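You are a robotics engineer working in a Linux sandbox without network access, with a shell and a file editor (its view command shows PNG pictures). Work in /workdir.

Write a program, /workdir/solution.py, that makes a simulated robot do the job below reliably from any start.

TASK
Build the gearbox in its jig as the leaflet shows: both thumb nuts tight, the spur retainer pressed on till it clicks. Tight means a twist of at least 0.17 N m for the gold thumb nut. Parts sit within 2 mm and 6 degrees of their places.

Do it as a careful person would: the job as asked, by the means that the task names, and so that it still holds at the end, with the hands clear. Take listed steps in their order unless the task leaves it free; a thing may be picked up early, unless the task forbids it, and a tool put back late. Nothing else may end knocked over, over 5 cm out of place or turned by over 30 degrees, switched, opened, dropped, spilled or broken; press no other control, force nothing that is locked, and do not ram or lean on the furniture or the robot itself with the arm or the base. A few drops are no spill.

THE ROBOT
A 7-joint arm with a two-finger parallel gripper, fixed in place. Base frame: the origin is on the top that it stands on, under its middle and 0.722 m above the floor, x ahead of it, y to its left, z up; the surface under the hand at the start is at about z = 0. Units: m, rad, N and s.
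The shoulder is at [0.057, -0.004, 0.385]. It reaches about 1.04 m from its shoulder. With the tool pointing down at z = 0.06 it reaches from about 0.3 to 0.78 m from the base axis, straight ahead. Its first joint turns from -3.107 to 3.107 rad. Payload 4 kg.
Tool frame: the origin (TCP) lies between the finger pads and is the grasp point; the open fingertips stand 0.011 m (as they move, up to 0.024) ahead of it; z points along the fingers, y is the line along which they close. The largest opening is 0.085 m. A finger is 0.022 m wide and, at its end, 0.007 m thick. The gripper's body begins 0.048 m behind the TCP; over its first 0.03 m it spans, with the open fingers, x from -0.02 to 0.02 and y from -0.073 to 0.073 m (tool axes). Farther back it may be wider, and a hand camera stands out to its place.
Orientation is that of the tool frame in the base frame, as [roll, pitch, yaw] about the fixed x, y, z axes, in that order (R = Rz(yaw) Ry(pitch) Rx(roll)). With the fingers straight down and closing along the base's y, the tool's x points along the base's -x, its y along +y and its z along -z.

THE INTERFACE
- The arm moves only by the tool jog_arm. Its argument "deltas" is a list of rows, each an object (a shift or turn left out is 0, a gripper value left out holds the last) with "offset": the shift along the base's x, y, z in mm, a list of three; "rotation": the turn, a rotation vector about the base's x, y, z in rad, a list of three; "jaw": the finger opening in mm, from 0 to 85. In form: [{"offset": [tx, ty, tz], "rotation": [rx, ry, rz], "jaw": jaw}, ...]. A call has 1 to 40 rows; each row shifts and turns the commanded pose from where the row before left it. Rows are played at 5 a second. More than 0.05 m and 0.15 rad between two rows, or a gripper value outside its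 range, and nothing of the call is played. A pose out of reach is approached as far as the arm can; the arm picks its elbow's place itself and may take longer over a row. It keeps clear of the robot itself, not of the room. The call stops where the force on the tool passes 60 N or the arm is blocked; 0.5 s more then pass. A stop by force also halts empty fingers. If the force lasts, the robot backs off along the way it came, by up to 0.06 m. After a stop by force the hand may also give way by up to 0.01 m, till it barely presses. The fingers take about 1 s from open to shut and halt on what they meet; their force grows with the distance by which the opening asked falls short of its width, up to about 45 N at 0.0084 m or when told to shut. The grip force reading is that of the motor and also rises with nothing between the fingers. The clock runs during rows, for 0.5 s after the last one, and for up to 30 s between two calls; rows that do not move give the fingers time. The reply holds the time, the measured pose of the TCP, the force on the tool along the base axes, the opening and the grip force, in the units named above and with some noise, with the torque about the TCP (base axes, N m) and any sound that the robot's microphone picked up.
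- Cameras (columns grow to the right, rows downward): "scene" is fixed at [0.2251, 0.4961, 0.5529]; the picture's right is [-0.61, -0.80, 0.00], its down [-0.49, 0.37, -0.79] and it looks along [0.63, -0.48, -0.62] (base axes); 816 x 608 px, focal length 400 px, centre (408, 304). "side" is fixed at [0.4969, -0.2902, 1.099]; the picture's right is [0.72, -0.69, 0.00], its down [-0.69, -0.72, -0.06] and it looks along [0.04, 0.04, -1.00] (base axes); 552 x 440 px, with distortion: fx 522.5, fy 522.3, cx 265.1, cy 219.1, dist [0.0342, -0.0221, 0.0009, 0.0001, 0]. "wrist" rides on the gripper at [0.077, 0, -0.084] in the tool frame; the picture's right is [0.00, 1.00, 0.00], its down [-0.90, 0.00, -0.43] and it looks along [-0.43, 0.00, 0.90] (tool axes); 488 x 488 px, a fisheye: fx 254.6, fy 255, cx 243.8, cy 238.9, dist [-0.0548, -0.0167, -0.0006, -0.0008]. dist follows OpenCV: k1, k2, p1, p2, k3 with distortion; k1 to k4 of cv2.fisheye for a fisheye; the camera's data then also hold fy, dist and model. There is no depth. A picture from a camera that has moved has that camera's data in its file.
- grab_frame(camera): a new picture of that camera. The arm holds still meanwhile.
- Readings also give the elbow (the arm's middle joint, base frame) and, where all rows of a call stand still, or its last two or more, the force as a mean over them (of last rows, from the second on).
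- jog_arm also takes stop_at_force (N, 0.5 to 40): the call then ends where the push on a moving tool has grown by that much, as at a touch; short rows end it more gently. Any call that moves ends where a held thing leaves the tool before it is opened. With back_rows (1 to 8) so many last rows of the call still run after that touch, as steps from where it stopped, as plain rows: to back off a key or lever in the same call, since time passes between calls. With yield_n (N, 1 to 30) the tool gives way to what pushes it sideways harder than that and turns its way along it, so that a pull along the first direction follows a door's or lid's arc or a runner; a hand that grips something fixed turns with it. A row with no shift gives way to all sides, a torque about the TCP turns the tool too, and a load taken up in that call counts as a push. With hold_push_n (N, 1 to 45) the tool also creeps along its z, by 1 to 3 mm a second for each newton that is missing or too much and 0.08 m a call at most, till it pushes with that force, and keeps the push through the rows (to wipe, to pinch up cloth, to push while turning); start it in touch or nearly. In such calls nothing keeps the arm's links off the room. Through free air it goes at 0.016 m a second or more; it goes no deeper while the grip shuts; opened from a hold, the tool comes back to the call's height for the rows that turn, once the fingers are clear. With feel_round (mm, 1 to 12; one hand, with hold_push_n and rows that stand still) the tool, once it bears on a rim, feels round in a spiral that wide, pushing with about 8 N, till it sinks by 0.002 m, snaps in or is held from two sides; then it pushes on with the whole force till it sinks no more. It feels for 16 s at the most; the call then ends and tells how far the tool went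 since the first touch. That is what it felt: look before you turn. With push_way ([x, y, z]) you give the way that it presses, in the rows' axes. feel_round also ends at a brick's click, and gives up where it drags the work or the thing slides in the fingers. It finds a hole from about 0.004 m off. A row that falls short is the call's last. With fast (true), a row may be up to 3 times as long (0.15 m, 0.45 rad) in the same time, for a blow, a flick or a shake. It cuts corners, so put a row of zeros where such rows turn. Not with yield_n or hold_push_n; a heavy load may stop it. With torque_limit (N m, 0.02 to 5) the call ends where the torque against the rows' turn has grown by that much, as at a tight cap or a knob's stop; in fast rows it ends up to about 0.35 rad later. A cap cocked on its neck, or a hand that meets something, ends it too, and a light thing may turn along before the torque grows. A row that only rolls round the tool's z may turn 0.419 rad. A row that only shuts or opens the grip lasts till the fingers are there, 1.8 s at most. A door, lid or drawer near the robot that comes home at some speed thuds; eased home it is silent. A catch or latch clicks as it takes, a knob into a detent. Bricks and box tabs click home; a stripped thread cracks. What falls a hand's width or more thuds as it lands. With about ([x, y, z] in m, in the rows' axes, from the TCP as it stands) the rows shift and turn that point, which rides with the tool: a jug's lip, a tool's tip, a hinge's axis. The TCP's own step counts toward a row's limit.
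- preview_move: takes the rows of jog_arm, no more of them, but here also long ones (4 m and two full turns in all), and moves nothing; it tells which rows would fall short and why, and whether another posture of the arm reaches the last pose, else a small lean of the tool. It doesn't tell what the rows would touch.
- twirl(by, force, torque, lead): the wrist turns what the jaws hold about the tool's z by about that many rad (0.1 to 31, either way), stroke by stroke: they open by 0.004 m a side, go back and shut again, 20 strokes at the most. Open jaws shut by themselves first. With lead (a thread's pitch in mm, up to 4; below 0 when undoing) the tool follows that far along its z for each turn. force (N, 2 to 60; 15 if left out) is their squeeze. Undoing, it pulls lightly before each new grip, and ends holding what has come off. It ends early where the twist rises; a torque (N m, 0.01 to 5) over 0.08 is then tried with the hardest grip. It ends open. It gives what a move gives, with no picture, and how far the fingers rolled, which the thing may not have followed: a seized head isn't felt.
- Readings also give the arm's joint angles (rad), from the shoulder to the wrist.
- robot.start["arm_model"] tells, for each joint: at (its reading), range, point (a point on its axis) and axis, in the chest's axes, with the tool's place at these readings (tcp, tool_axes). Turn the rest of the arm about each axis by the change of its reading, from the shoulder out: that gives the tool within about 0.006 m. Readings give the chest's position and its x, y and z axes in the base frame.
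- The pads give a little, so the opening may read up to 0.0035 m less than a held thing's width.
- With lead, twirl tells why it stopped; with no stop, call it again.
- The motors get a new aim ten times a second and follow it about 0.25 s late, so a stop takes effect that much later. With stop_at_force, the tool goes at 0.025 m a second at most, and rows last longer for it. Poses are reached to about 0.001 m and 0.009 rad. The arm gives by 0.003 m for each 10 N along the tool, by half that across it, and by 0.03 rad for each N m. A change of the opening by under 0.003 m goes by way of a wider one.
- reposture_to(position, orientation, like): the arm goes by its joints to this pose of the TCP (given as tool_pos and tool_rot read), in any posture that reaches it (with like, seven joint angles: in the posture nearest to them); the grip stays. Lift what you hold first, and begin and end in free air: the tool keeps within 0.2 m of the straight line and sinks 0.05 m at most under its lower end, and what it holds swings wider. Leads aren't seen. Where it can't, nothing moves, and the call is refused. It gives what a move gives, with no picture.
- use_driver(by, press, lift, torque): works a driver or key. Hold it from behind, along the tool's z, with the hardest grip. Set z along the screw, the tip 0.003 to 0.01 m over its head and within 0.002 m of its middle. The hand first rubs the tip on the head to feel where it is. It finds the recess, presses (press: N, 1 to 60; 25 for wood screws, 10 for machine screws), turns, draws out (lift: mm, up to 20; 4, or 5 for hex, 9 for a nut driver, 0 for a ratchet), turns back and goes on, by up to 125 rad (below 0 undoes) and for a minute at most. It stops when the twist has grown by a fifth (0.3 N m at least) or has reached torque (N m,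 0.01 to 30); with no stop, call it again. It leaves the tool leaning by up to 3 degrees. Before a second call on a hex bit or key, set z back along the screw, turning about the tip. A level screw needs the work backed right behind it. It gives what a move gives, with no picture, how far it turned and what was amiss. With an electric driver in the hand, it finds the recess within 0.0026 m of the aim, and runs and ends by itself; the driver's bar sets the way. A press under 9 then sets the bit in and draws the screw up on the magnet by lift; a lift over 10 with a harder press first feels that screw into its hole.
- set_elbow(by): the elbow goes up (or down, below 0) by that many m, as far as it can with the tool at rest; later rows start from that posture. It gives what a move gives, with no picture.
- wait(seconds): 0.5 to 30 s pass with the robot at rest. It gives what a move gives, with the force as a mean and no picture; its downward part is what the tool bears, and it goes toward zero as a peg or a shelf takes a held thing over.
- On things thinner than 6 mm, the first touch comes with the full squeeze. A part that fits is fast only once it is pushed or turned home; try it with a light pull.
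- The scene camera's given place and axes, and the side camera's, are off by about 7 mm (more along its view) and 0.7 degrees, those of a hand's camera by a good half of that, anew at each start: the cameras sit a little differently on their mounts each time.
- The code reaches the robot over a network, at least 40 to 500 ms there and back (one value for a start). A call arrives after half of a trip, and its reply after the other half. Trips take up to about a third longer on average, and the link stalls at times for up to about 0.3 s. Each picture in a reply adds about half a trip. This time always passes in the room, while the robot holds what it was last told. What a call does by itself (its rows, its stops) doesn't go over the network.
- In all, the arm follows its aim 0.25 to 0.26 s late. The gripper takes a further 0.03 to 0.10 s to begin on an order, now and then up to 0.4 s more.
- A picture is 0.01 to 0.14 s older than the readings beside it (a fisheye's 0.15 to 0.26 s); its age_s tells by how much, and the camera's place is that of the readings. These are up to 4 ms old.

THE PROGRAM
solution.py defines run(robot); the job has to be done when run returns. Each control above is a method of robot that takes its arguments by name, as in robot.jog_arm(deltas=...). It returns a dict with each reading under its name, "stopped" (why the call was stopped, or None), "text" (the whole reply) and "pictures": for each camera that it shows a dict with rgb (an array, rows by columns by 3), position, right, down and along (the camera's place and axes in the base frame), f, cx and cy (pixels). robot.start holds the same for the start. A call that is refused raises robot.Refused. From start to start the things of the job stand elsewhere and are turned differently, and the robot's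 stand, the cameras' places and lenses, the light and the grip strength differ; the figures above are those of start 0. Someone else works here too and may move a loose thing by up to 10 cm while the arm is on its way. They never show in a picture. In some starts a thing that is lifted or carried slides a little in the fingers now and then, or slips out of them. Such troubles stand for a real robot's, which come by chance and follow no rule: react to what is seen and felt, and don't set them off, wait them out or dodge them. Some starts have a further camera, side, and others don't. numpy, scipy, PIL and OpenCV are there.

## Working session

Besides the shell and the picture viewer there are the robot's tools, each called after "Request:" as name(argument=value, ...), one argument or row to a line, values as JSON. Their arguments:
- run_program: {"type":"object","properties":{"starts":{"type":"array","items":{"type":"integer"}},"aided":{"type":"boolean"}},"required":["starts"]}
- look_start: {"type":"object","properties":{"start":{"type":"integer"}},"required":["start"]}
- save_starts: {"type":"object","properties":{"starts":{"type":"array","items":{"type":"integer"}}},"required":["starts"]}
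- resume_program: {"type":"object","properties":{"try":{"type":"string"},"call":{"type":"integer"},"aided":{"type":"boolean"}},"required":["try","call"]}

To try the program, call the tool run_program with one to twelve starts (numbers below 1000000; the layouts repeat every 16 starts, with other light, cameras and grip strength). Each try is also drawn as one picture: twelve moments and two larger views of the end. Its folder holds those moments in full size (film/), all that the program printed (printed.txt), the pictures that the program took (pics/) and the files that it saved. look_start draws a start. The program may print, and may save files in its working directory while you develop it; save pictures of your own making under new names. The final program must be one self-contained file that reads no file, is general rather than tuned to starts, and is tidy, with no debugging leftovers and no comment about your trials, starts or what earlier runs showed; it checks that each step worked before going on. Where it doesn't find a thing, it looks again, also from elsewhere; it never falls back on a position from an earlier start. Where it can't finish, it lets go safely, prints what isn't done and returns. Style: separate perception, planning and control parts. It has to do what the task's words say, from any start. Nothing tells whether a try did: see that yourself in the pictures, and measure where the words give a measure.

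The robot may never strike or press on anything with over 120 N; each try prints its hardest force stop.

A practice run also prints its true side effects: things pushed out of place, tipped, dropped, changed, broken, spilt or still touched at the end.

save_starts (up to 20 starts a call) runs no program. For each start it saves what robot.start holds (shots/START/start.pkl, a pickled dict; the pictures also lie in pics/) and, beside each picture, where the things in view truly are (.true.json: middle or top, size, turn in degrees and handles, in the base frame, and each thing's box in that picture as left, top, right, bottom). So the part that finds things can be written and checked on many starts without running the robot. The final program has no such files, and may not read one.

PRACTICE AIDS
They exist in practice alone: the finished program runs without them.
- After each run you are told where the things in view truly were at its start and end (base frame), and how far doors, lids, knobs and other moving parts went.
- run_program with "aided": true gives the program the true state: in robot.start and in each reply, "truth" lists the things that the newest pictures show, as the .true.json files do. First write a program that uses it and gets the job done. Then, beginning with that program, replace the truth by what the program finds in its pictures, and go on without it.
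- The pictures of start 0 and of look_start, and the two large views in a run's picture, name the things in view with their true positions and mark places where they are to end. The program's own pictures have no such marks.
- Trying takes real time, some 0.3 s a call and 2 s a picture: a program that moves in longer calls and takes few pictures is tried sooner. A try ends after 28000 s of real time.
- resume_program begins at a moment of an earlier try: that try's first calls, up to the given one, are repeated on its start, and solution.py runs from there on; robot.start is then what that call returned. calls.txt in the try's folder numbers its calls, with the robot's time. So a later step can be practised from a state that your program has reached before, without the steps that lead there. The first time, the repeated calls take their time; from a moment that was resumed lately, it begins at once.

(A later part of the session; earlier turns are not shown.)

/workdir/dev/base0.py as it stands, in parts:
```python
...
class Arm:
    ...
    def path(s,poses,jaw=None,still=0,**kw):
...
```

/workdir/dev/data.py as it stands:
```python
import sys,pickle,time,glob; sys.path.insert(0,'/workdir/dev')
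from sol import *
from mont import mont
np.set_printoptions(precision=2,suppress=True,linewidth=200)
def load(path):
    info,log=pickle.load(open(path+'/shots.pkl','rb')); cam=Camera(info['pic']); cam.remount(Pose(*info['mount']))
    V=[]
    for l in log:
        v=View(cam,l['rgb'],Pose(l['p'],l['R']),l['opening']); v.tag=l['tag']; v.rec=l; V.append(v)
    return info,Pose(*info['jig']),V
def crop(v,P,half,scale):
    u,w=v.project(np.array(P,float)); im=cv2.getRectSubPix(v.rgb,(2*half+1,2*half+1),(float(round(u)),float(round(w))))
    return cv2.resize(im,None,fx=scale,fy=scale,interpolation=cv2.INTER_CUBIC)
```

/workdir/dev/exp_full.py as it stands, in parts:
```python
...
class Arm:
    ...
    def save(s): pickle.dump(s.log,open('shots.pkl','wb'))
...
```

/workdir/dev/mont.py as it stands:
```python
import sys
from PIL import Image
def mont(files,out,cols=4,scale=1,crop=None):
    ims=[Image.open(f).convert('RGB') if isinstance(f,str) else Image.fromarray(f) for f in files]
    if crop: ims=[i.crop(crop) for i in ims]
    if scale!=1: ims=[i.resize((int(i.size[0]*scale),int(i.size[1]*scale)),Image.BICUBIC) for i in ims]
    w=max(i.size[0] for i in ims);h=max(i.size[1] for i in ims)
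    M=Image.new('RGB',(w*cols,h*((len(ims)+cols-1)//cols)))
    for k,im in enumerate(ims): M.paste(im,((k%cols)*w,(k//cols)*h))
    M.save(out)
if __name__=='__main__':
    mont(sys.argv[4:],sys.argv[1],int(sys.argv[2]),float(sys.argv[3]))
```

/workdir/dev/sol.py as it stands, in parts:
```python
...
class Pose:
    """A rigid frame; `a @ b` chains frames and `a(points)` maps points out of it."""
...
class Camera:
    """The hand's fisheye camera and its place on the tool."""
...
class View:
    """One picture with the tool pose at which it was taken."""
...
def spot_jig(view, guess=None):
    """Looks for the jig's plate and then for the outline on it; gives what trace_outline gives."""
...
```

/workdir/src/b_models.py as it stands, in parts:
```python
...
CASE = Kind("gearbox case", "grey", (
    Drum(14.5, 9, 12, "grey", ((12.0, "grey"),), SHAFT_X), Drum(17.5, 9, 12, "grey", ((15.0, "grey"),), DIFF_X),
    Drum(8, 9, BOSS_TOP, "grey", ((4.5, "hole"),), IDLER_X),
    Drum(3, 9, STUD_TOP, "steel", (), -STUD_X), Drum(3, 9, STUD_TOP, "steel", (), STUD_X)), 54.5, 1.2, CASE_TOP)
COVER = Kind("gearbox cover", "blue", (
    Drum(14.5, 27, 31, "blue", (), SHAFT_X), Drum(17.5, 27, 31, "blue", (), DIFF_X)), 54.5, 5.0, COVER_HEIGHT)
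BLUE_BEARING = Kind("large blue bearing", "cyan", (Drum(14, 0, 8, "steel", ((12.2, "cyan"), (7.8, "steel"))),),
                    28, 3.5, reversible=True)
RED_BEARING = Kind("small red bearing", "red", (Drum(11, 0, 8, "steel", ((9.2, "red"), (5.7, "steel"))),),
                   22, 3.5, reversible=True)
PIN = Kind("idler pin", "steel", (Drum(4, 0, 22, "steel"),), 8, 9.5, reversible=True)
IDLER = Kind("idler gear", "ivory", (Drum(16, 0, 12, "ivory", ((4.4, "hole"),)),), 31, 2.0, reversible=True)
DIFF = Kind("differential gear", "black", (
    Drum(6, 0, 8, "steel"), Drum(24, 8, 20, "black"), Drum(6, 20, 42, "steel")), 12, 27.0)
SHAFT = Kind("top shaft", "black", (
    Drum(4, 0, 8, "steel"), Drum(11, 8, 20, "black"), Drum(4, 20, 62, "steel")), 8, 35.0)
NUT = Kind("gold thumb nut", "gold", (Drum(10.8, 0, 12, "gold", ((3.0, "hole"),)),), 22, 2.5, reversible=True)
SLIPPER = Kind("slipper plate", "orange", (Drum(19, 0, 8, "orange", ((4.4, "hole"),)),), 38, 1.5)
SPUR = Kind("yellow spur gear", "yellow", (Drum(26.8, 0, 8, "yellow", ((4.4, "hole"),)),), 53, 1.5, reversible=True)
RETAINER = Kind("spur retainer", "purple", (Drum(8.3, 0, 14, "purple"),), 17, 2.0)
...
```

Request:
run_program(
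  starts=[1,2,3,5,6,7,9,10,11,13,14,15],
  aided=true,
)

```text
start 1: the program ran to its end; ended at 134 s after 79 calls; force stops 0; side effects: none; picture: runs/011_start1/film.png
truly, at the start (base frame, m): gearbox case middle [0.142, 0.614, 0.026], turned 45.0 degrees; small red bearing middle [0.221, 0.328, 0.004], turned 161.0 degrees; large blue bearing middle [0.171, 0.287, 0.004], turned -69.0 degrees; small red bearing middle [0.05, 0.271, 0.004], turned 104.0 degrees; large blue bearing middle [0.039, 0.393, 0.004], turned 73.0 degrees; top shaft middle [0.136, 0.393, 0.031], turned 98.0 degrees; differential gear middle [0.386, 0.666, 0.021], turned -54.0 degrees; idler gear middle [0.25, 0.398, 0.006], turned 52.0 degrees; gearbox cover middle [0.268, 0.242, 0.016], turned -121.0 degrees; slipper plate middle [0.421, 0.542, 0.004], turned 136.0 degrees; yellow spur gear middle [0.417, 0.74, 0.004], turned -41.0 degrees; gold thumb nut middle [0.481, 0.472, 0.006], turned -71.0 degrees; gold thumb nut middle [0.309, 0.655, 0.006], turned -98.0 degrees; spur retainer middle [-0.017, 0.254, 0.007], turned -76.0 degrees; new rotor middle [-0.127, 0.247, 0.057], turned 45.0 degrees; gearbox leaflet middle [0.054, 0.765, 0.133], turned 48.0 degrees
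truly, at the end (base frame, m): gearbox case middle [0.142, 0.614, 0.026], turned 45.0 degrees; small red bearing middle [0.221, 0.328, 0.004], turned 161.0 degrees; large blue bearing middle [0.171, 0.287, 0.004], turned -69.0 degrees; small red bearing middle [0.05, 0.271, 0.004], turned 104.0 degrees; large blue bearing middle [0.039, 0.393, 0.004], turned 73.0 degrees; top shaft middle [0.136, 0.393, 0.031], turned 98.0 degrees; differential gear middle [0.386, 0.666, 0.021], turned -54.0 degrees; idler gear middle [0.25, 0.398, 0.006], turned 52.0 degrees; gearbox cover middle [0.268, 0.242, 0.016], turned -121.0 degrees; slipper plate middle [0.458, 0.509, 0.004], turned 138.0 degrees; yellow spur gear middle [0.417, 0.74, 0.004], turned -41.0 degrees; gold thumb nut middle [0.481, 0.472, 0.006], turned -71.0 degrees; gold thumb nut middle [0.309, 0.655, 0.006], turned -98.0 degrees; spur retainer middle [-0.017, 0.254, 0.007], turned -76.0 degrees; gearbox leaflet middle [0.054, 0.765, 0.133], turned 48.0 degrees
jig 0.7857142857142857 [234.21 513.5   12.  ] 44.98587580418725
1.00 1.00 0.98 0.98 1.00 0.98 cal [ 2.16  1.99 -7.69] [-7.28  4.04 -3.51] [244.63 520.44  12.  ] 45.086632032505555 0.06583425005184168
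reposture_to was refused: it found no way there; nothing moved [ -2.72 304.15 315.03]
t 55.9 wall 70.91250538825989
t 134.1 wall 151.69662642478943

start 2: the program ran to its end; ended at 125 s after 81 calls; force stops 0; side effects: none; picture: runs/011_start2/film.png
truly, at the start (base frame, m): gearbox case middle [0.65, -0.198, 0.026], turned -24.0 degrees; small red bearing middle [0.395, -0.243, 0.004], turned 91.0 degrees; large blue bearing middle [0.299, -0.196, 0.004], turned -94.0 degrees; small red bearing middle [0.309, -0.395, 0.004], turned -169.0 degrees; large blue bearing middle [0.424, -0.192, 0.004], turned 33.0 degrees; top shaft middle [0.634, -0.52, 0.031], turned 56.0 degrees; differential gear middle [0.801, -0.468, 0.021], turned 52.0 degrees; idler gear middle [0.623, -0.456, 0.006], turned 59.0 degrees; gearbox cover middle [0.472, -0.047, 0.016], turned 148.0 degrees; slipper plate middle [0.849, -0.533, 0.004], turned 36.0 degrees; yellow spur gear middle [0.525, -0.488, 0.004], turned 135.0 degrees; gold thumb nut middle [0.498, -0.336, 0.006], turned -115.0 degrees; gold thumb nut middle [0.725, -0.34, 0.006], turned 11.0 degrees; spur retainer middle [0.433, -0.368, 0.007], turned -147.0 degrees
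truly, at the end (base frame, m): gearbox case middle [0.65, -0.198, 0.026], turned -24.0 degrees; small red bearing middle [0.395, -0.243, 0.004], turned 91.0 degrees; large blue bearing middle [0.299, -0.196, 0.004], turned -94.0 degrees; small red bearing middle [0.309, -0.395, 0.004], turned -169.0 degrees; large blue bearing middle [0.424, -0.192, 0.004], turned 33.0 degrees; top shaft middle [0.634, -0.52, 0.031], turned 56.0 degrees; differential gear middle [0.801, -0.468, 0.021], turned 52.0 degrees; idler gear middle [0.623, -0.456, 0.006], turned 59.0 degrees; gearbox cover middle [0.472, -0.047, 0.016], turned 148.0 degrees; slipper plate middle [0.849, -0.533, 0.004], turned 36.0 degrees; yellow spur gear middle [0.525, -0.488, 0.004], turned 135.0 degrees; gold thumb nut middle [0.498, -0.336, 0.006], turned -115.0 degrees; gold thumb nut middle [0.725, -0.34, 0.006], turned 11.0 degrees; spur retainer middle [0.433, -0.368, 0.007], turned -147.0 degrees; gearbox leaflet middle [0.843, -0.121, 0.133], turned -44.0 degrees
jig 0.7698412698412699 [ 587.91 -316.05   12.  ] -45.15705301377673
0.98 0.99 0.99 0.96 1.00 0.98 cal [ 4.16 -4.18 -0.18] [-5.45  5.86 -2.89] [ 591.03 -315.53   12.  ] -44.915784304984136 0.0755741732812878
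t 69.2 wall 82.71754598617554
t 124.9 wall 152.2464804649353

start 3: the program ran to its end; ended at 142 s after 83 calls; force stops 0; side effects: none; picture: runs/011_start3/film.png
truly, at the start (base frame, m): gearbox case middle [0.079, -0.648, 0.026], turned -153.0 degrees; small red bearing middle [0.329, -0.36, 0.004], turned -104.0 degrees; large blue bearing middle [0.12, -0.362, 0.004], turned 42.0 degrees; small red bearing middle [0.339, -0.434, 0.004], turned 130.0 degrees; large blue bearing middle [0.256, -0.714, 0.004], turned -133.0 degrees; idler pin middle [0.351, -0.537, 0.011], turned -83.0 degrees; top shaft middle [0.274, -0.839, 0.031], turned -75.0 degrees; differential gear middle [0.311, -0.595, 0.021], turned -104.0 degrees; idler gear middle [0.312, -0.692, 0.006], turned 27.0 degrees; gearbox cover middle [0.26, -0.263, 0.016], turned -172.0 degrees; slipper plate middle [0.062, -0.43, 0.004], turned -96.0 degrees; yellow spur gear middle [0.176, -0.791, 0.004], turned -14.0 degrees; gold thumb nut middle [0.199, -0.695, 0.006], turned -108.0 degrees; gold thumb nut middle [0.156, -0.491, 0.006], turned 20.0 degrees; spur retainer middle [0.096, -0.307, 0.007], turned -95.0 degrees
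truly, at the end (base frame, m): gearbox case middle [0.079, -0.648, 0.026], turned -153.0 degrees; small red bearing middle [0.329, -0.36, 0.004], turned -104.0 degrees; large blue bearing middle [0.12, -0.362, 0.004], turned 42.0 degrees; small red bearing middle [0.339, -0.434, 0.004], turned 130.0 degrees; large blue bearing middle [0.256, -0.714, 0.004], turned -133.0 degrees; idler pin middle [0.351, -0.537, 0.011], turned -83.0 degrees; top shaft middle [0.274, -0.839, 0.031], turned -75.0 degrees; differential gear middle [0.311, -0.595, 0.021], turned -104.0 degrees; idler gear middle [0.312, -0.692, 0.006], turned 27.0 degrees; gearbox cover middle [0.26, -0.263, 0.016], turned -172.0 degrees; slipper plate middle [0.062, -0.43, 0.004], turned -96.0 degrees; yellow spur gear middle [0.176, -0.791, 0.004], turned -14.0 degrees; gold thumb nut middle [0.199, -0.695, 0.006], turned -108.0 degrees; gold thumb nut middle [0.156, -0.491, 0.006], turned 20.0 degrees; spur retainer middle [0.096, -0.307, 0.007], turned -95.0 degrees; gearbox leaflet middle [0.527, -0.661, 0.133], turned -83.0 degrees
jig 0.8571428571428571 [ 245.35 -535.3    12.  ] -90.18899043697787
0.98 1.00 0.98 0.97 1.00 1.00 cal [ 3.82  1.19 -0.33] [ 3.68  2.63 -2.61] [ 245.04 -541.02   12.  ] -89.92078642354227 0.07104949564880786
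t 70.0 wall 83.46686506271362
t 142.0 wall 164.59686851501465

start 5: the program ran to its end; ended at 119 s after 78 calls; force stops 0; side effects: none; picture: runs/011_start5/film.png
truly, at the start (base frame, m): gearbox case middle [0.724, -0.12, 0.026], turned -41.0 degrees; small red bearing middle [0.342, -0.196, 0.004], turned -129.0 degrees; large blue bearing middle [0.52, 0.117, 0.004], turned -146.0 degrees; small red bearing middle [0.54, -0.258, 0.004], turned -40.0 degrees; large blue bearing middle [0.372, -0.327, 0.004], turned -112.0 degrees; idler pin middle [0.494, -0.233, 0.011], turned -106.0 degrees; top shaft middle [0.509, -0.315, 0.031], turned 123.0 degrees; differential gear middle [0.799, -0.28, 0.021], turned -72.0 degrees; idler gear middle [0.58, -0.44, 0.006], turned 119.0 degrees; gearbox cover middle [0.455, -0.01, 0.016], turned 108.0 degrees; slipper plate middle [0.789, -0.553, 0.004], turned 102.0 degrees; yellow spur gear middle [0.745, -0.424, 0.004], turned -16.0 degrees; gold thumb nut middle [0.683, -0.532, 0.006], turned -121.0 degrees; gold thumb nut middle [0.573, -0.366, 0.006], turned 90.0 degrees; spur retainer middle [0.455, -0.28, 0.007], turned 150.0 degrees
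truly, at the end (base frame, m): gearbox case middle [0.724, -0.12, 0.026], turned -41.0 degrees; small red bearing middle [0.342, -0.196, 0.004], turned -129.0 degrees; large blue bearing middle [0.52, 0.117, 0.004], turned -146.0 degrees; small red bearing middle [0.54, -0.258, 0.004], turned -40.0 degrees; large blue bearing middle [0.372, -0.327, 0.004], turned -112.0 degrees; idler pin middle [0.494, -0.233, 0.011], turned -106.0 degrees; top shaft middle [0.509, -0.315, 0.031], turned 123.0 degrees; differential gear middle [0.799, -0.28, 0.021], turned -72.0 degrees; idler gear middle [0.58, -0.44, 0.006], turned 119.0 degrees; gearbox cover middle [0.455, -0.01, 0.016], turned 108.0 degrees; slipper plate middle [0.789, -0.553, 0.004], turned 102.0 degrees; yellow spur gear middle [0.745, -0.424, 0.004], turned -16.0 degrees; gold thumb nut middle [0.745, -0.583, 0.006], turned -118.0 degrees; gold thumb nut middle [0.573, -0.366, 0.006], turned 90.0 degrees; spur retainer middle [0.455, -0.28, 0.007], turned 150.0 degrees; new rotor middle [0.354, 0.163, 0.057], turned -45.0 degrees
jig 0.8650793650793651 [ 623.9  -206.69   12.  ] -44.638826139990265
0.98 1.00 0.99 0.98 1.00 1.00 cal [-5.13 -3.6   4.93] [0.47 2.96 7.36] [ 626.24 -209.27   12.  ] -45.18355010395469 0.07640081826473098
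t 63.2 wall 76.07588791847229
t 118.5 wall 140.33776235580444

start 6: the program ran to its end; ended at 105 s after 77 calls; force stops 0; side effects: none; picture: runs/011_start6/film.png
truly, at the start (base frame, m): gearbox case middle [0.332, -0.467, 0.026], turned -87.0 degrees; small red bearing middle [-0.028, -0.384, 0.004], turned 115.0 degrees; large blue bearing middle [0.276, -0.274, 0.004], turned -149.0 degrees; small red bearing middle [0.266, -0.41, 0.004], turned -175.0 degrees; large blue bearing middle [-0.002, -0.315, 0.004], turned 174.0 degrees; idler pin middle [0.177, -0.843, 0.011], turned -134.0 degrees; top shaft middle [0.262, -0.521, 0.031], turned 139.0 degrees; differential gear middle [0.417, -0.764, 0.021], turned -92.0 degrees; idler gear middle [0.243, -0.782, 0.006], turned -93.0 degrees; gearbox cover middle [0.184, -0.263, 0.016], turned 109.0 degrees; slipper plate middle [0.127, -0.777, 0.004], turned 63.0 degrees; yellow spur gear middle [-0.003, -0.515, 0.004], turned 41.0 degrees; gold thumb nut middle [0.095, -0.517, 0.006], turned 61.0 degrees; gold thumb nut middle [0.179, -0.675, 0.006], turned 158.0 degrees; spur retainer middle [0.048, -0.403, 0.007], turned 156.0 degrees
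truly, at the end (base frame, m): gearbox case middle [0.332, -0.467, 0.026], turned -87.0 degrees; small red bearing middle [-0.028, -0.384, 0.004], turned 115.0 degrees; large blue bearing middle [0.276, -0.274, 0.004], turned -149.0 degrees; small red bearing middle [0.266, -0.41, 0.004], turned -175.0 degrees; large blue bearing middle [-0.002, -0.315, 0.004], turned 174.0 degrees; idler pin middle [0.177, -0.843, 0.011], turned -134.0 degrees; top shaft middle [0.262, -0.521, 0.031], turned 139.0 degrees; differential gear middle [0.417, -0.764, 0.021], turned -92.0 degrees; idler gear middle [0.243, -0.782, 0.006], turned -93.0 degrees; gearbox cover middle [0.184, -0.263, 0.016], turned 109.0 degrees; slipper plate middle [0.127, -0.777, 0.004], turned 63.0 degrees; yellow spur gear middle [-0.003, -0.515, 0.004], turned 41.0 degrees; gold thumb nut middle [0.095, -0.517, 0.006], turned 61.0 degrees; gold thumb nut middle [0.179, -0.675, 0.006], turned 158.0 degrees; spur retainer middle [0.048, -0.403, 0.007], turned 156.0 degrees; new rotor middle [0.265, -0.035, 0.057], turned -90.0 degrees
jig 0.8492063492063492 [ 195.33 -496.16   12.  ] -89.43523440517318
0.98 1.00 0.99 0.97 1.00 0.97 cal [-1.92  2.92  1.72] [ 3.58  7.3  -1.28] [ 194.91 -491.18   12.  ] -89.39117954079222 0.10026341203535927
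t 63.0 wall 75.15123295783997
t 104.8 wall 133.52615213394165

start 7: the program ran to its end; ended at 125 s after 79 calls; force stops 0; side effects: none; picture: runs/011_start7/film.png
truly, at the start (base frame, m): gearbox case middle [0.493, 0.397, 0.026], turned -18.0 degrees; small red bearing middle [0.372, 0.183, 0.004], turned 116.0 degrees; large blue bearing middle [0.472, 0.216, 0.004], turned 136.0 degrees; small red bearing middle [0.152, 0.302, 0.004], turned 105.0 degrees; large blue bearing middle [0.221, 0.303, 0.004], turned -149.0 degrees; top shaft middle [0.771, 0.208, 0.031], turned 30.0 degrees; differential gear middle [0.681, 0.095, 0.021], turned 63.0 degrees; idler gear middle [0.626, 0.349, 0.006], turned -80.0 degrees; gearbox cover middle [0.248, 0.466, 0.016], turned 2.0 degrees; slipper plate middle [0.655, 0.232, 0.004], turned 33.0 degrees; yellow spur gear middle [0.784, 0.389, 0.004], turned 38.0 degrees; gold thumb nut middle [0.563, 0.152, 0.006], turned -67.0 degrees; gold thumb nut middle [0.706, 0.341, 0.006], turned 95.0 degrees; spur retainer middle [0.292, 0.124, 0.007], turned 158.0 degrees; new rotor middle [-0.015, 0.365, 0.057], turned 0.0 degrees; gearbox leaflet middle [0.457, 0.61, 0.133], turned 0.0 degrees
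truly, at the end (base frame, m): gearbox case middle [0.493, 0.397, 0.026], turned -18.0 degrees; small red bearing middle [0.372, 0.183, 0.004], turned 116.0 degrees; large blue bearing middle [0.472, 0.216, 0.004], turned 136.0 degrees; small red bearing middle [0.152, 0.302, 0.004], turned 105.0 degrees; large blue bearing middle [0.221, 0.303, 0.004], turned -149.0 degrees; idler pin middle [0.324, 0.399, 0.011], turned -125.0 degrees; top shaft middle [0.771, 0.208, 0.031], turned 30.0 degrees; differential gear middle [0.681, 0.095, 0.021], turned 63.0 degrees; idler gear middle [0.626, 0.349, 0.006], turned -80.0 degrees; gearbox cover middle [0.248, 0.466, 0.016], turned 2.0 degrees; slipper plate middle [0.655, 0.232, 0.004], turned 33.0 degrees; yellow spur gear middle [0.784, 0.389, 0.004], turned 38.0 degrees; gold thumb nut middle [0.563, 0.152, 0.006], turned -67.0 degrees; gold thumb nut middle [0.706, 0.341, 0.006], turned 95.0 degrees; spur retainer middle [0.292, 0.124, 0.007], turned 158.0 degrees
jig 0.7619047619047619 [442.99 292.08  12.  ] 0.05206114613532159
0.96 1.00 1.00 0.98 1.00 1.00 cal [ 1.57  0.89 -4.73] [6.77 6.31 9.99] [441.03 295.38  12.  ] -0.07761175543371095 0.10042687202031075
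t 63.4 wall 72.35887908935547
t 124.9 wall 138.56975769996643

start 9: the program ran to its end; ended at 135 s after 87 calls; force stops 0; side effects: none; picture: runs/011_start9/film.png
truly, at the start (base frame, m): gearbox case middle [0.419, 0.238, 0.026], turned 112.0 degrees; small red bearing middle [0.357, 0.465, 0.004], turned -78.0 degrees; large blue bearing middle [0.163, 0.197, 0.004], turned 128.0 degrees; small red bearing middle [0.138, 0.417, 0.004], turned 151.0 degrees; large blue bearing middle [0.18, 0.324, 0.004], turned 105.0 degrees; idler pin middle [0.221, 0.181, 0.011], turned 67.0 degrees; top shaft middle [0.329, -0.019, 0.008], turned 93.0 degrees; differential gear middle [0.299, 0.087, 0.021], turned -3.0 degrees; idler gear middle [0.133, 0.13, 0.006], turned 138.0 degrees; gearbox cover middle [0.381, 0.561, 0.016], turned -27.0 degrees; slipper plate middle [0.225, 0.061, 0.004], turned 40.0 degrees; yellow spur gear middle [0.251, -0.065, 0.004], turned 16.0 degrees; gold thumb nut middle [0.354, 0.085, 0.006], turned -124.0 degrees; gold thumb nut middle [0.176, -0.028, 0.006], turned -144.0 degrees; spur retainer middle [0.192, 0.379, 0.007], turned -108.0 degrees; gearbox leaflet middle [0.609, 0.259, 0.133], turned -88.0 degrees
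truly, at the end (base frame, m): gearbox case middle [0.419, 0.238, 0.026], turned 112.0 degrees; small red bearing middle [0.357, 0.465, 0.004], turned -78.0 degrees; large blue bearing middle [0.163, 0.197, 0.004], turned 128.0 degrees; small red bearing middle [0.138, 0.417, 0.004], turned 151.0 degrees; large blue bearing middle [0.18, 0.324, 0.004], turned 105.0 degrees; idler pin middle [0.221, 0.181, 0.011], turned 67.0 degrees; top shaft middle [0.329, -0.019, 0.008], turned 93.0 degrees; differential gear middle [0.299, 0.087, 0.021], turned -3.0 degrees; idler gear middle [0.133, 0.13, 0.006], turned 138.0 degrees; gearbox cover middle [0.381, 0.561, 0.016], turned -27.0 degrees; slipper plate middle [0.225, 0.061, 0.004], turned 40.0 degrees; yellow spur gear middle [0.251, -0.065, 0.004], turned 16.0 degrees; gold thumb nut middle [0.354, 0.085, 0.006], turned -124.0 degrees; gold thumb nut middle [0.176, -0.028, 0.006], turned -144.0 degrees; spur retainer middle [0.192, 0.379, 0.007], turned -108.0 degrees
jig 0.9206349206349206 [295.77 260.76  12.  ] -89.94709151968338
0.98 1.00 1.00 1.00 1.00 1.00 cal [-3.32 -2.59  3.87] [ 0.6   6.59 -0.21] [295.03 258.89  12.  ] -89.80442171302674 0.08362709109772966
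t 80.9 wall 98.56576132774353
reposture_to was refused: it found no way there; nothing moved idler gear [ 59.95 253.11 152.7 ] [ 1.57  0.43  0.    2.46 -0.    0.25 -2.61]
t 134.8 wall 164.5706479549408

start 10: the program ran to its end; ended at 118 s after 76 calls; force stops 0; side effects: none; picture: runs/011_start10/film.png
truly, at the start (base frame, m): gearbox case middle [0.524, -0.088, 0.026], turned -134.0 degrees; small red bearing middle [0.469, 0.168, 0.004], turned 175.0 degrees; large blue bearing middle [0.586, 0.088, 0.004], turned -158.0 degrees; small red bearing middle [0.282, 0.113, 0.004], turned -178.0 degrees; large blue bearing middle [0.583, 0.244, 0.004], turned -121.0 degrees; top shaft middle [0.259, -0.365, 0.031], turned 48.0 degrees; differential gear middle [0.211, -0.189, 0.021], turned -41.0 degrees; idler gear middle [0.258, -0.017, 0.006], turned 56.0 degrees; gearbox cover middle [0.451, 0.308, 0.016], turned 51.0 degrees; slipper plate middle [0.415, 0.145, 0.004], turned -123.0 degrees; yellow spur gear middle [0.179, -0.255, 0.004], turned -135.0 degrees; gold thumb nut middle [0.273, -0.12, 0.006], turned -148.0 degrees; gold thumb nut middle [0.472, -0.219, 0.006], turned 39.0 degrees; spur retainer middle [0.482, 0.099, 0.007], turned -145.0 degrees; new rotor middle [0.764, 0.247, 0.057], turned -135.0 degrees; end bell middle [0.803, 0.4, 0.09], turned -135.0 degrees
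truly, at the end (base frame, m): gearbox case middle [0.524, -0.088, 0.026], turned -134.0 degrees; small red bearing middle [0.469, 0.168, 0.004], turned 175.0 degrees; large blue bearing middle [0.586, 0.088, 0.004], turned -158.0 degrees; small red bearing middle [0.282, 0.113, 0.004], turned -178.0 degrees; large blue bearing middle [0.583, 0.244, 0.004], turned -121.0 degrees; idler pin middle [0.502, 0.067, 0.011], turned 163.0 degrees; top shaft middle [0.259, -0.365, 0.031], turned 48.0 degrees; differential gear middle [0.211, -0.189, 0.021], turned -41.0 degrees; idler gear middle [0.258, -0.017, 0.006], turned 56.0 degrees; gearbox cover middle [0.451, 0.308, 0.016], turned 51.0 degrees; slipper plate middle [0.415, 0.145, 0.004], turned -123.0 degrees; yellow spur gear middle [0.179, -0.255, 0.004], turned -135.0 degrees; gold thumb nut middle [0.273, -0.12, 0.006], turned -148.0 degrees; gold thumb nut middle [0.472, -0.219, 0.006], turned 39.0 degrees; spur retainer middle [0.482, 0.099, 0.007], turned -145.0 degrees; gearbox leaflet middle [0.617, -0.256, 0.133], turned -134.0 degrees
jig 0.7698412698412699 [390.39 -24.38  12.  ] -135.2936752632556
0.95 0.99 1.00 0.98 1.00 1.00 cal [-2.41 -0.71  0.54] [ 4.34  1.58 -2.98] [391.58 -25.47  12.  ] -135.02849899006807 0.07792223834504874
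reposture_to was refused: it found no way there; nothing moved [ 111.61 -123.17  536.5 ]
t 58.1 wall 68.55595254898071
t 118.2 wall 135.56341814994812

start 11: the program ran to its end; ended at 120 s after 85 calls; force stops 0; side effects: none; picture: runs/011_start11/film.png
truly, at the start (base frame, m): gearbox case middle [0.686, -0.074, 0.026], turned 144.0 degrees; small red bearing middle [0.42, -0.257, 0.004], turned -83.0 degrees; large blue bearing middle [0.48, -0.049, 0.004], turned -93.0 degrees; small red bearing middle [0.396, -0.187, 0.004], turned 162.0 degrees; large blue bearing middle [0.572, -0.278, 0.004], turned 88.0 degrees; idler pin middle [0.859, -0.386, 0.011], turned 108.0 degrees; top shaft middle [0.534, -0.316, 0.031], turned -5.0 degrees; differential gear middle [0.719, -0.308, 0.021], turned 49.0 degrees; idler gear middle [0.893, -0.411, 0.006], turned -47.0 degrees; gearbox cover middle [0.537, 0.077, 0.016], turned -61.0 degrees; slipper plate middle [0.822, -0.461, 0.004], turned 163.0 degrees; yellow spur gear middle [0.794, -0.327, 0.004], turned 124.0 degrees; gold thumb nut middle [0.567, -0.384, 0.006], turned -35.0 degrees; gold thumb nut middle [0.747, -0.437, 0.006], turned 48.0 degrees; spur retainer middle [0.423, -0.029, 0.007], turned -105.0 degrees
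truly, at the end (base frame, m): gearbox case middle [0.686, -0.074, 0.026], turned 144.0 degrees; small red bearing middle [0.42, -0.257, 0.004], turned -83.0 degrees; large blue bearing middle [0.48, -0.049, 0.004], turned -93.0 degrees; small red bearing middle [0.396, -0.187, 0.004], turned 162.0 degrees; large blue bearing middle [0.572, -0.278, 0.004], turned 88.0 degrees; idler pin middle [0.859, -0.386, 0.011], turned 108.0 degrees; top shaft middle [0.534, -0.316, 0.031], turned -5.0 degrees; differential gear middle [0.719, -0.308, 0.021], turned 49.0 degrees; idler gear middle [0.893, -0.411, 0.006], turned -47.0 degrees; gearbox cover middle [0.537, 0.077, 0.016], turned -61.0 degrees; slipper plate middle [0.822, -0.461, 0.004], turned 163.0 degrees; yellow spur gear middle [0.794, -0.327, 0.004], turned 124.0 degrees; gold thumb nut middle [0.567, -0.384, 0.006], turned -35.0 degrees; gold thumb nut middle [0.747, -0.437, 0.006], turned 48.0 degrees; spur retainer middle [0.423, -0.029, 0.007], turned -105.0 degrees; gearbox leaflet middle [0.845, 0.023, 0.133], turned -46.0 degrees
jig 0.8253968253968254 [ 621.08 -210.9    12.  ] -45.00851457328949
0.98 1.00 0.98 0.96 1.00 0.98 cal [ 7.73 -2.58 -7.85] [-9.27 13.52 -9.44] [ 626.87 -209.5    12.  ] -44.358625597538364 0.10277609217044352
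t 62.9 wall 78.16682815551758
t 119.6 wall 149.1823763847351

start 13: the program ran to its end; ended at 145 s after 86 calls; force stops 0; side effects: none; picture: runs/011_start13/film.png
truly, at the start (base frame, m): gearbox case middle [0.422, 0.292, 0.026], turned -77.0 degrees; small red bearing middle [0.172, 0.315, 0.004], turned 55.0 degrees; large blue bearing middle [0.37, 0.493, 0.004], turned -168.0 degrees; small red bearing middle [0.186, 0.544, 0.004], turned -40.0 degrees; large blue bearing middle [0.22, 0.333, 0.004], turned 84.0 degrees; idler pin middle [0.305, 0.102, 0.011], turned -14.0 degrees; top shaft middle [0.197, 0.22, 0.031], turned 76.0 degrees; differential gear middle [0.211, 0.046, 0.021], turned 62.0 degrees; idler gear middle [0.254, -0.052, 0.006], turned -16.0 degrees; gearbox cover middle [0.446, 0.489, 0.016], turned 88.0 degrees; slipper plate middle [0.1, 0.295, 0.004], turned 72.0 degrees; yellow spur gear middle [0.328, 0.025, 0.004], turned 170.0 degrees; gold thumb nut middle [0.4, -0.075, 0.006], turned -32.0 degrees; gold thumb nut middle [0.197, -0.076, 0.006], turned -40.0 degrees; spur retainer middle [0.388, 0.618, 0.007], turned 112.0 degrees; new rotor middle [0.365, 0.715, 0.057], turned -90.0 degrees
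truly, at the end (base frame, m): gearbox case middle [0.422, 0.292, 0.026], turned -77.0 degrees; small red bearing middle [0.172, 0.315, 0.004], turned 55.0 degrees; large blue bearing middle [0.37, 0.493, 0.004], turned -168.0 degrees; small red bearing middle [0.186, 0.544, 0.004], turned -40.0 degrees; large blue bearing middle [0.22, 0.333, 0.004], turned 84.0 degrees; idler pin middle [0.305, 0.102, 0.011], turned -14.0 degrees; top shaft middle [0.197, 0.22, 0.031], turned 76.0 degrees; differential gear middle [0.211, 0.046, 0.021], turned 62.0 degrees; idler gear middle [0.254, -0.052, 0.006], turned -16.0 degrees; gearbox cover middle [0.446, 0.489, 0.016], turned 88.0 degrees; slipper plate middle [0.1, 0.295, 0.004], turned 72.0 degrees; yellow spur gear middle [0.328, 0.025, 0.004], turned 170.0 degrees; gold thumb nut middle [0.4, -0.075, 0.006], turned -32.0 degrees; gold thumb nut middle [0.197, -0.076, 0.006], turned -40.0 degrees; spur retainer middle [0.388, 0.618, 0.007], turned 112.0 degrees; new rotor middle [0.365, 0.715, 0.057], turned -90.0 degrees
jig 0.9365079365079365 [297.27 263.92  12.  ] -89.88953580508397
1.00 1.00 1.00 0.99 1.00 1.00 cal [-4.81  0.21  0.57] [-1.66  5.61  0.74] [295.05 259.09  12.  ] -89.7525982084413 0.05956500752416996
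t 72.5 wall 84.55619978904724
t 144.7 wall 152.17603254318237

start 14: the program ran to its end; ended at 134 s after 84 calls; force stops 0; side effects: none; picture: runs/011_start14/film.png
truly, at the start (base frame, m): gearbox case middle [0.684, -0.064, 0.026], turned -44.0 degrees; small red bearing middle [0.365, -0.296, 0.004], turned 61.0 degrees; large blue bearing middle [0.717, -0.275, 0.004], turned -126.0 degrees; small red bearing middle [0.403, 0.014, 0.004], turned 129.0 degrees; large blue bearing middle [0.409, -0.083, 0.004], turned 87.0 degrees; idler pin middle [0.453, -0.298, 0.011], turned 4.0 degrees; top shaft middle [0.545, -0.495, 0.031], turned 116.0 degrees; differential gear middle [0.788, -0.324, 0.021], turned 17.0 degrees; idler gear middle [0.68, -0.333, 0.006], turned 109.0 degrees; gearbox cover middle [0.51, 0.078, 0.016], turned -178.0 degrees; slipper plate middle [0.824, -0.448, 0.004], turned -128.0 degrees; yellow spur gear middle [0.697, -0.436, 0.004], turned -134.0 degrees; gold thumb nut middle [0.49, -0.27, 0.006], turned 112.0 degrees; gold thumb nut middle [0.463, -0.222, 0.006], turned 79.0 degrees; spur retainer middle [0.28, -0.168, 0.007], turned 145.0 degrees; gearbox leaflet middle [0.791, 0.081, 0.133], turned -44.0 degrees
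truly, at the end (base frame, m): gearbox case middle [0.684, -0.064, 0.026], turned -44.0 degrees; small red bearing middle [0.365, -0.296, 0.004], turned 61.0 degrees; large blue bearing middle [0.717, -0.275, 0.004], turned -126.0 degrees; small red bearing middle [0.403, 0.014, 0.004], turned 129.0 degrees; large blue bearing middle [0.409, -0.083, 0.004], turned 87.0 degrees; idler pin middle [0.453, -0.298, 0.011], turned 4.0 degrees; top shaft middle [0.545, -0.495, 0.031], turned 116.0 degrees; differential gear middle [0.788, -0.324, 0.021], turned 17.0 degrees; idler gear middle [0.68, -0.333, 0.006], turned 109.0 degrees; gearbox cover middle [0.51, 0.078, 0.016], turned -178.0 degrees; slipper plate middle [0.824, -0.448, 0.004], turned -128.0 degrees; yellow spur gear middle [0.697, -0.436, 0.004], turned -134.0 degrees; gold thumb nut middle [0.49, -0.27, 0.006], turned 112.0 degrees; gold thumb nut middle [0.463, -0.222, 0.006], turned 79.0 degrees; spur retainer middle [0.28, -0.168, 0.007], turned 145.0 degrees
jig 0.873015873015873 [ 593.07 -171.23   12.  ] -45.3546198968478
0.98 1.00 0.99 0.98 1.00 0.98 cal [-2.42  2.18 -0.29] [ 0.54  4.3  -4.14] [ 590.92 -173.8    12.  ] -45.06238988335492 0.07145984944748152
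t 65.9 wall 81.14892888069153
t 134.2 wall 149.19625282287598

start 15: the program crashed; ended at 30 s after 16 calls; force stops 0; side effects: none; picture: runs/011_start15/film.png
truly, at the start (base frame, m): gearbox case middle [0.587, -0.019, 0.026], turned -49.0 degrees; small red bearing middle [0.529, -0.288, 0.004], turned 146.0 degrees; large blue bearing middle [0.303, -0.021, 0.004], turned -91.0 degrees; small red bearing middle [0.731, -0.061, 0.004], turned 88.0 degrees; large blue bearing middle [0.379, 0.01, 0.004], turned 52.0 degrees; idler pin middle [0.429, -0.184, 0.011], turned 178.0 degrees; top shaft middle [0.413, -0.272, 0.031], turned -133.0 degrees; differential gear middle [0.671, -0.217, 0.021], turned 155.0 degrees; idler gear middle [0.786, -0.341, 0.006], turned -115.0 degrees; gearbox cover middle [0.238, -0.171, 0.016], turned 105.0 degrees; slipper plate middle [0.456, -0.001, 0.004], turned 38.0 degrees; yellow spur gear middle [0.476, -0.243, 0.004], turned 19.0 degrees; gold thumb nut middle [0.717, -0.444, 0.006], turned -144.0 degrees; gold thumb nut middle [0.644, -0.382, 0.006], turned -34.0 degrees; spur retainer middle [0.377, -0.092, 0.007], turned 135.0 degrees
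truly, at the end (base frame, m): gearbox case middle [0.587, -0.019, 0.026], turned -49.0 degrees; small red bearing middle [0.529, -0.288, 0.004], turned 146.0 degrees; large blue bearing middle [0.303, -0.021, 0.004], turned -91.0 degrees; small red bearing middle [0.731, -0.061, 0.004], turned 88.0 degrees; large blue bearing middle [0.379, 0.01, 0.004], turned 52.0 degrees; idler pin middle [0.429, -0.184, 0.011], turned 178.0 degrees; top shaft middle [0.413, -0.272, 0.031], turned -133.0 degrees; differential gear middle [0.671, -0.217, 0.021], turned 155.0 degrees; idler gear middle [0.786, -0.341, 0.006], turned -115.0 degrees; gearbox cover middle [0.238, -0.171, 0.016], turned 105.0 degrees; slipper plate middle [0.456, -0.001, 0.004], turned 38.0 degrees; yellow spur gear middle [0.476, -0.243, 0.004], turned 19.0 degrees; gold thumb nut middle [0.717, -0.444, 0.006], turned -144.0 degrees; gold thumb nut middle [0.644, -0.382, 0.006], turned -34.0 degrees; spur retainer middle [0.377, -0.092, 0.007], turned 135.0 degrees; end bell middle [0.131, 0.272, 0.09], turned -45.0 degrees
jig 0.0 [ 56.03 399.35  12.  ] 45.00000000000001
Traceback (most recent call last):
  File "solution.py", line 704, in run
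    arm.swing(goal); v=look('cal'); sh,px,j=spot_jig(v,jig); print('%.2f'%sh,end=' ')
    ~~~~~~~~~^^^^^^
  File "solution.py", line 653, in swing
    self.call("reposture_to", goal, position=(goal.p / 1000).tolist(), like=posture(goal).tolist(),
    ~~~~~~~~~^^^^^^^^^^^^^^^^^^^^^^^^^^^^^^^^^^^^^^^^^^^^^^^^^^^^^^^^^^^^^^^^^^^^^^^^^^^^^^^^^^^^^^
  File "solution.py", line 634, in call
    raise Trouble(f"{control} was refused: {refusal}") from None
<run_path>.Trouble: reposture_to was refused: it found no way there; nothing moved
```

```bash
cd /workdir; cat tmp/mon.txt | paste - - - - | awk 'NR%3==0' | cut -c1-200
```

```text
14:42:47	Mem:            3984         615        3220          13         368        3369	12	 14:42:47 up  1:20,  0 users,  load average: 0.06, 0.03, 0.00
14:43:47	Mem:            3984        1295        2522          13         387        2688	36	 14:43:47 up  1:21,  0 users,  load average: 0.67, 0.18, 0.05
14:44:47	Mem:            3984        1275        2453          13         478        2709	30	 14:44:47 up  1:22,  0 users,  load average: 0.60, 0.23, 0.08
14:45:47	Mem:            3984         499        2936          13         776        3485	3	 14:45:47 up  1:23,  0 users,  load average: 0.55, 0.28, 0.10
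```

```bash
cd /workdir; python3 - <<'E'
import sys; sys.path.insert(0,'dev')
from data import *
info,log=pickle.load(open('runs/011_start15/shots.pkl','rb')); cam=Camera(info['pic'])
for l in log[:8]:
    v=View(cam,l['rgb'],Pose(l['p'],l['R']),l['opening']); sh,px,j=spot_jig(v); print(l['tag'],sh,j.p,np.degrees(j.yaw))
mont([l['rgb'] for l in log[:8]],'tmp/m.png',4,.7)
E
```

```text
first 0.0 [ 454.3  -900.72   12.  ] 123.00000000000001
sweep 0.0 [ 365.37 -594.54   12.  ] 135.0
sweep 0.0 [  62.78 -270.53   12.  ] 135.0
sweep 0.23015873015873015 [ 590.76 -161.87   12.  ] -42.77938373702696
sweep 0.35714285714285715 [ 546.15 -110.54   12.  ] -51.99036266024902
sweep 0.0 [730.76 168.34  12.  ] 45.00000000000001
sweep 0.0 [ 56.03 399.35  12.  ] 45.00000000000001
```

View /workdir/tmp/m.png

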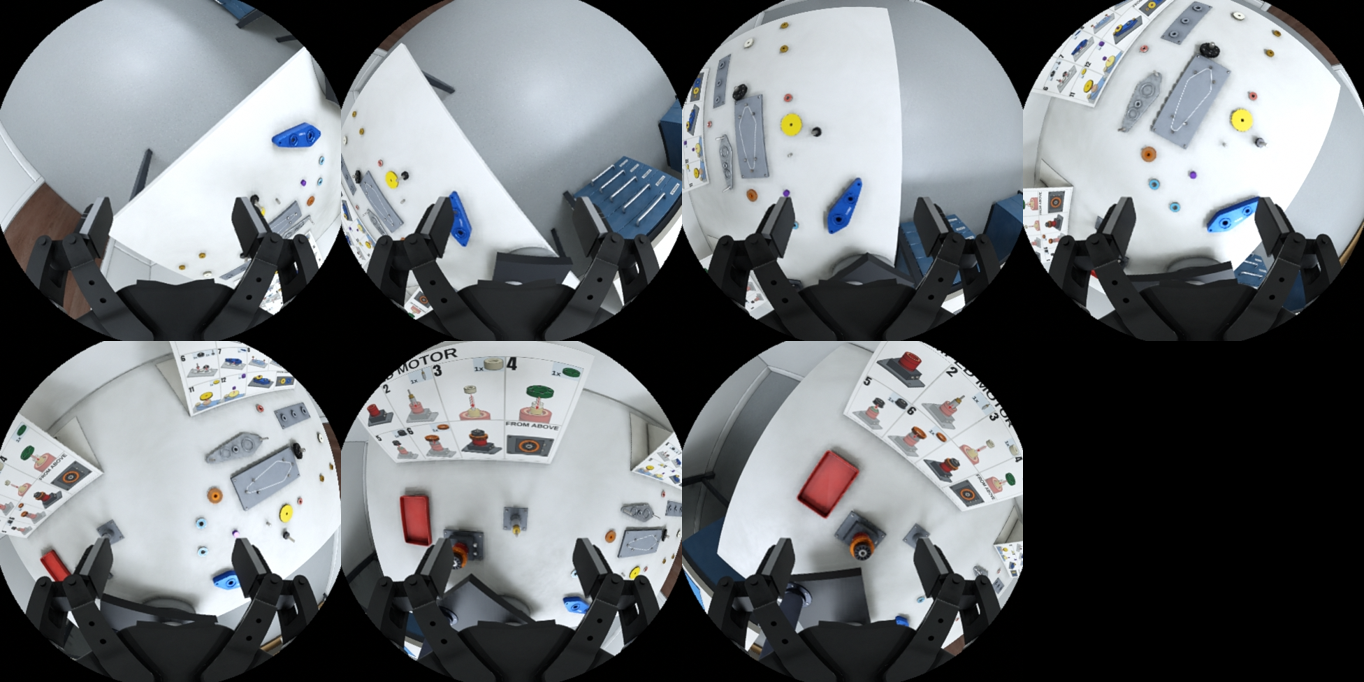

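```bash
cd /workdir && cat >> dev/data.py <<'E'
RUNS=['runs/010_start0']+[f'runs/011_start{s}' for s in (1,2,3,5,6,7,9,10,11,13,14)]
KINDS={k.name:k for k in (CASE,COVER,BLUE_BEARING,RED_BEARING,PIN,IDLER,DIFF,SHAFT,NUT,SLIPPER,SPUR,RETAINER)}
E
python3 - <<'E'
import sys; sys.path.insert(0,'dev')
from data import *
D=[load(r) for r in RUNS]
ims=[]
for tag,half in (('near large blue bearing',32),('near small red bearing',27),('near idler pin',22),('slant idler pin',25),('near idler gear',36),('near gold thumb nut',28),('near spur retainer',26),('near slipper plate',42)):
    for info,jig,V in D:
        L=[v for v in V if v.tag==tag]
        ims.append(cv2.resize(crop(L[-1],np.array(L[-1].rec['thing']['centre'])*1000,half,2),(128,128),interpolation=cv2.INTER_AREA) if L else np.zeros((128,128,3),np.uint8))
mont(ims,'tmp/m.png',12)
E
```

```text
(no output)
```

View /workdir/tmp/m.png

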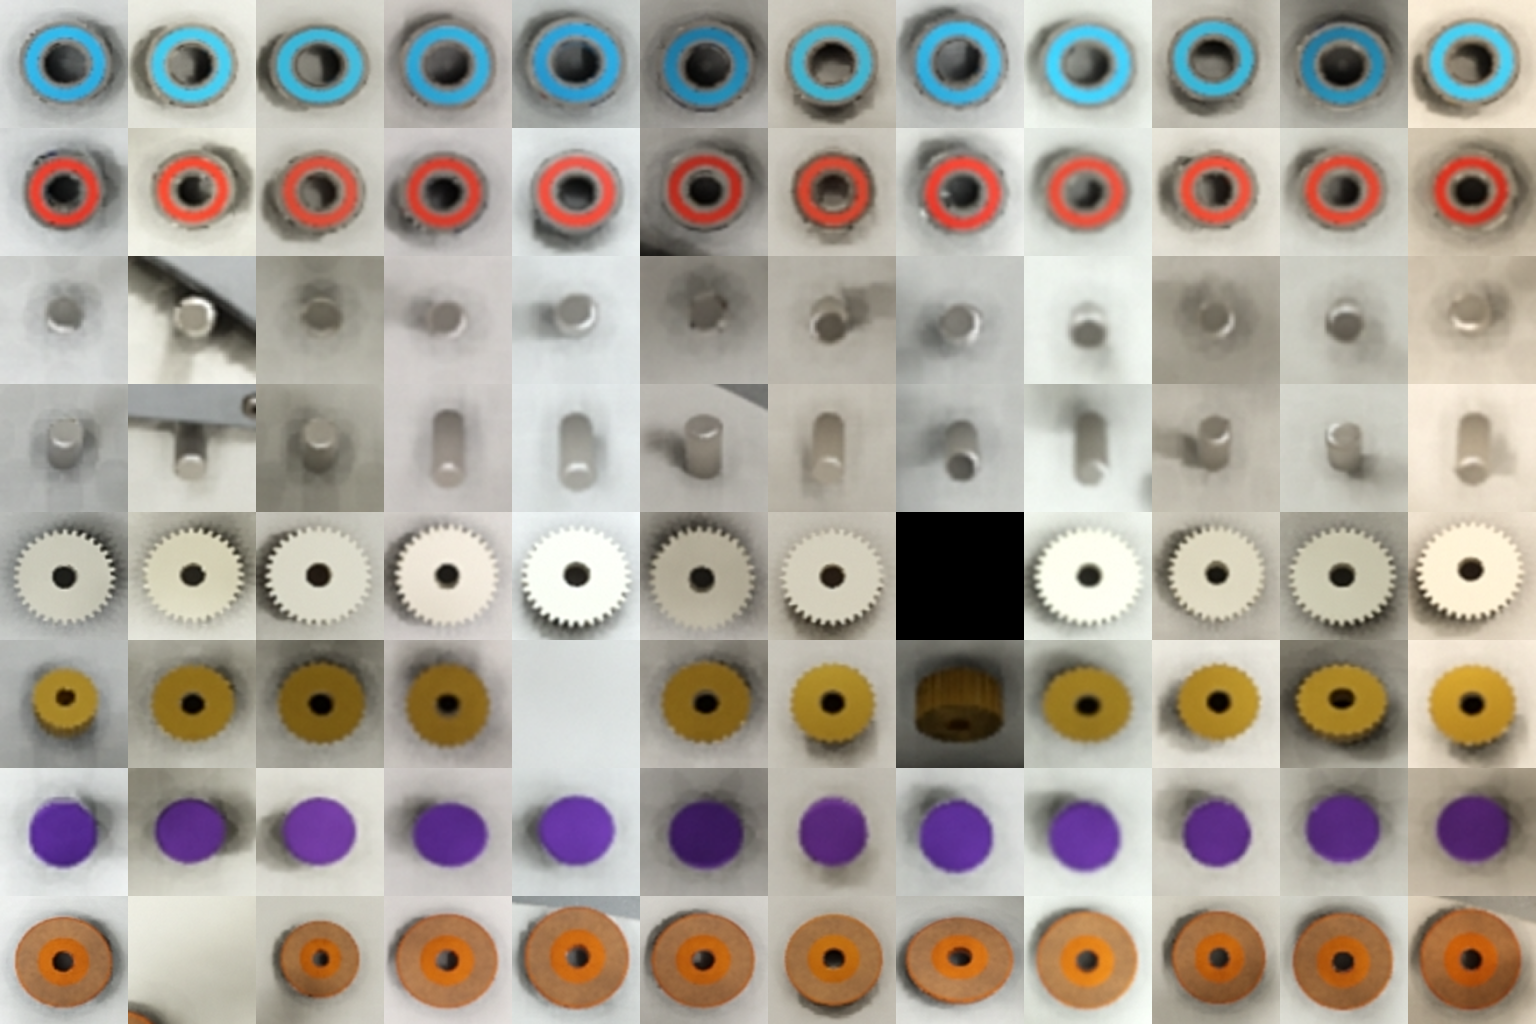

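```bash
cd /workdir && python3 - <<'E'
import sys; sys.path.insert(0,'dev')
from data import *
D=[load(r) for r in RUNS]
ims=[]
for tag,half in (('near differential gear',58),('slant differential gear',58),('near top shaft',50),('slant top shaft',55)):
    for info,jig,V in D:
        L=[v for v in V if v.tag==tag]
        ims.append(cv2.resize(crop(L[-1],np.array(L[-1].rec['thing']['centre'])*1000,half,2),(128,128),interpolation=cv2.INTER_AREA) if L else np.zeros((128,128,3),np.uint8))
mont(ims,'tmp/m.png',12)
ims=[]
for tag,half,sel in (('near gearbox case',130,D),('near gearbox cover',130,D[:6])):
    for info,jig,V in sel:
        L=[v for v in V if v.tag==tag]
        ims.append(cv2.resize(crop(L[-1],np.array(L[-1].rec['thing']['centre'])*1000,half,1),(256,256),interpolation=cv2.INTER_AREA) if L else np.zeros((256,256,3),np.uint8))
mont(ims,'tmp/m2.png',6)
from PIL import Image
Image.fromarray(np.r_[np.array(Image.open('tmp/m.png')),np.array(Image.open('tmp/m2.png'))]).save('tmp/m.png')
E
```

```text
(no output)
```

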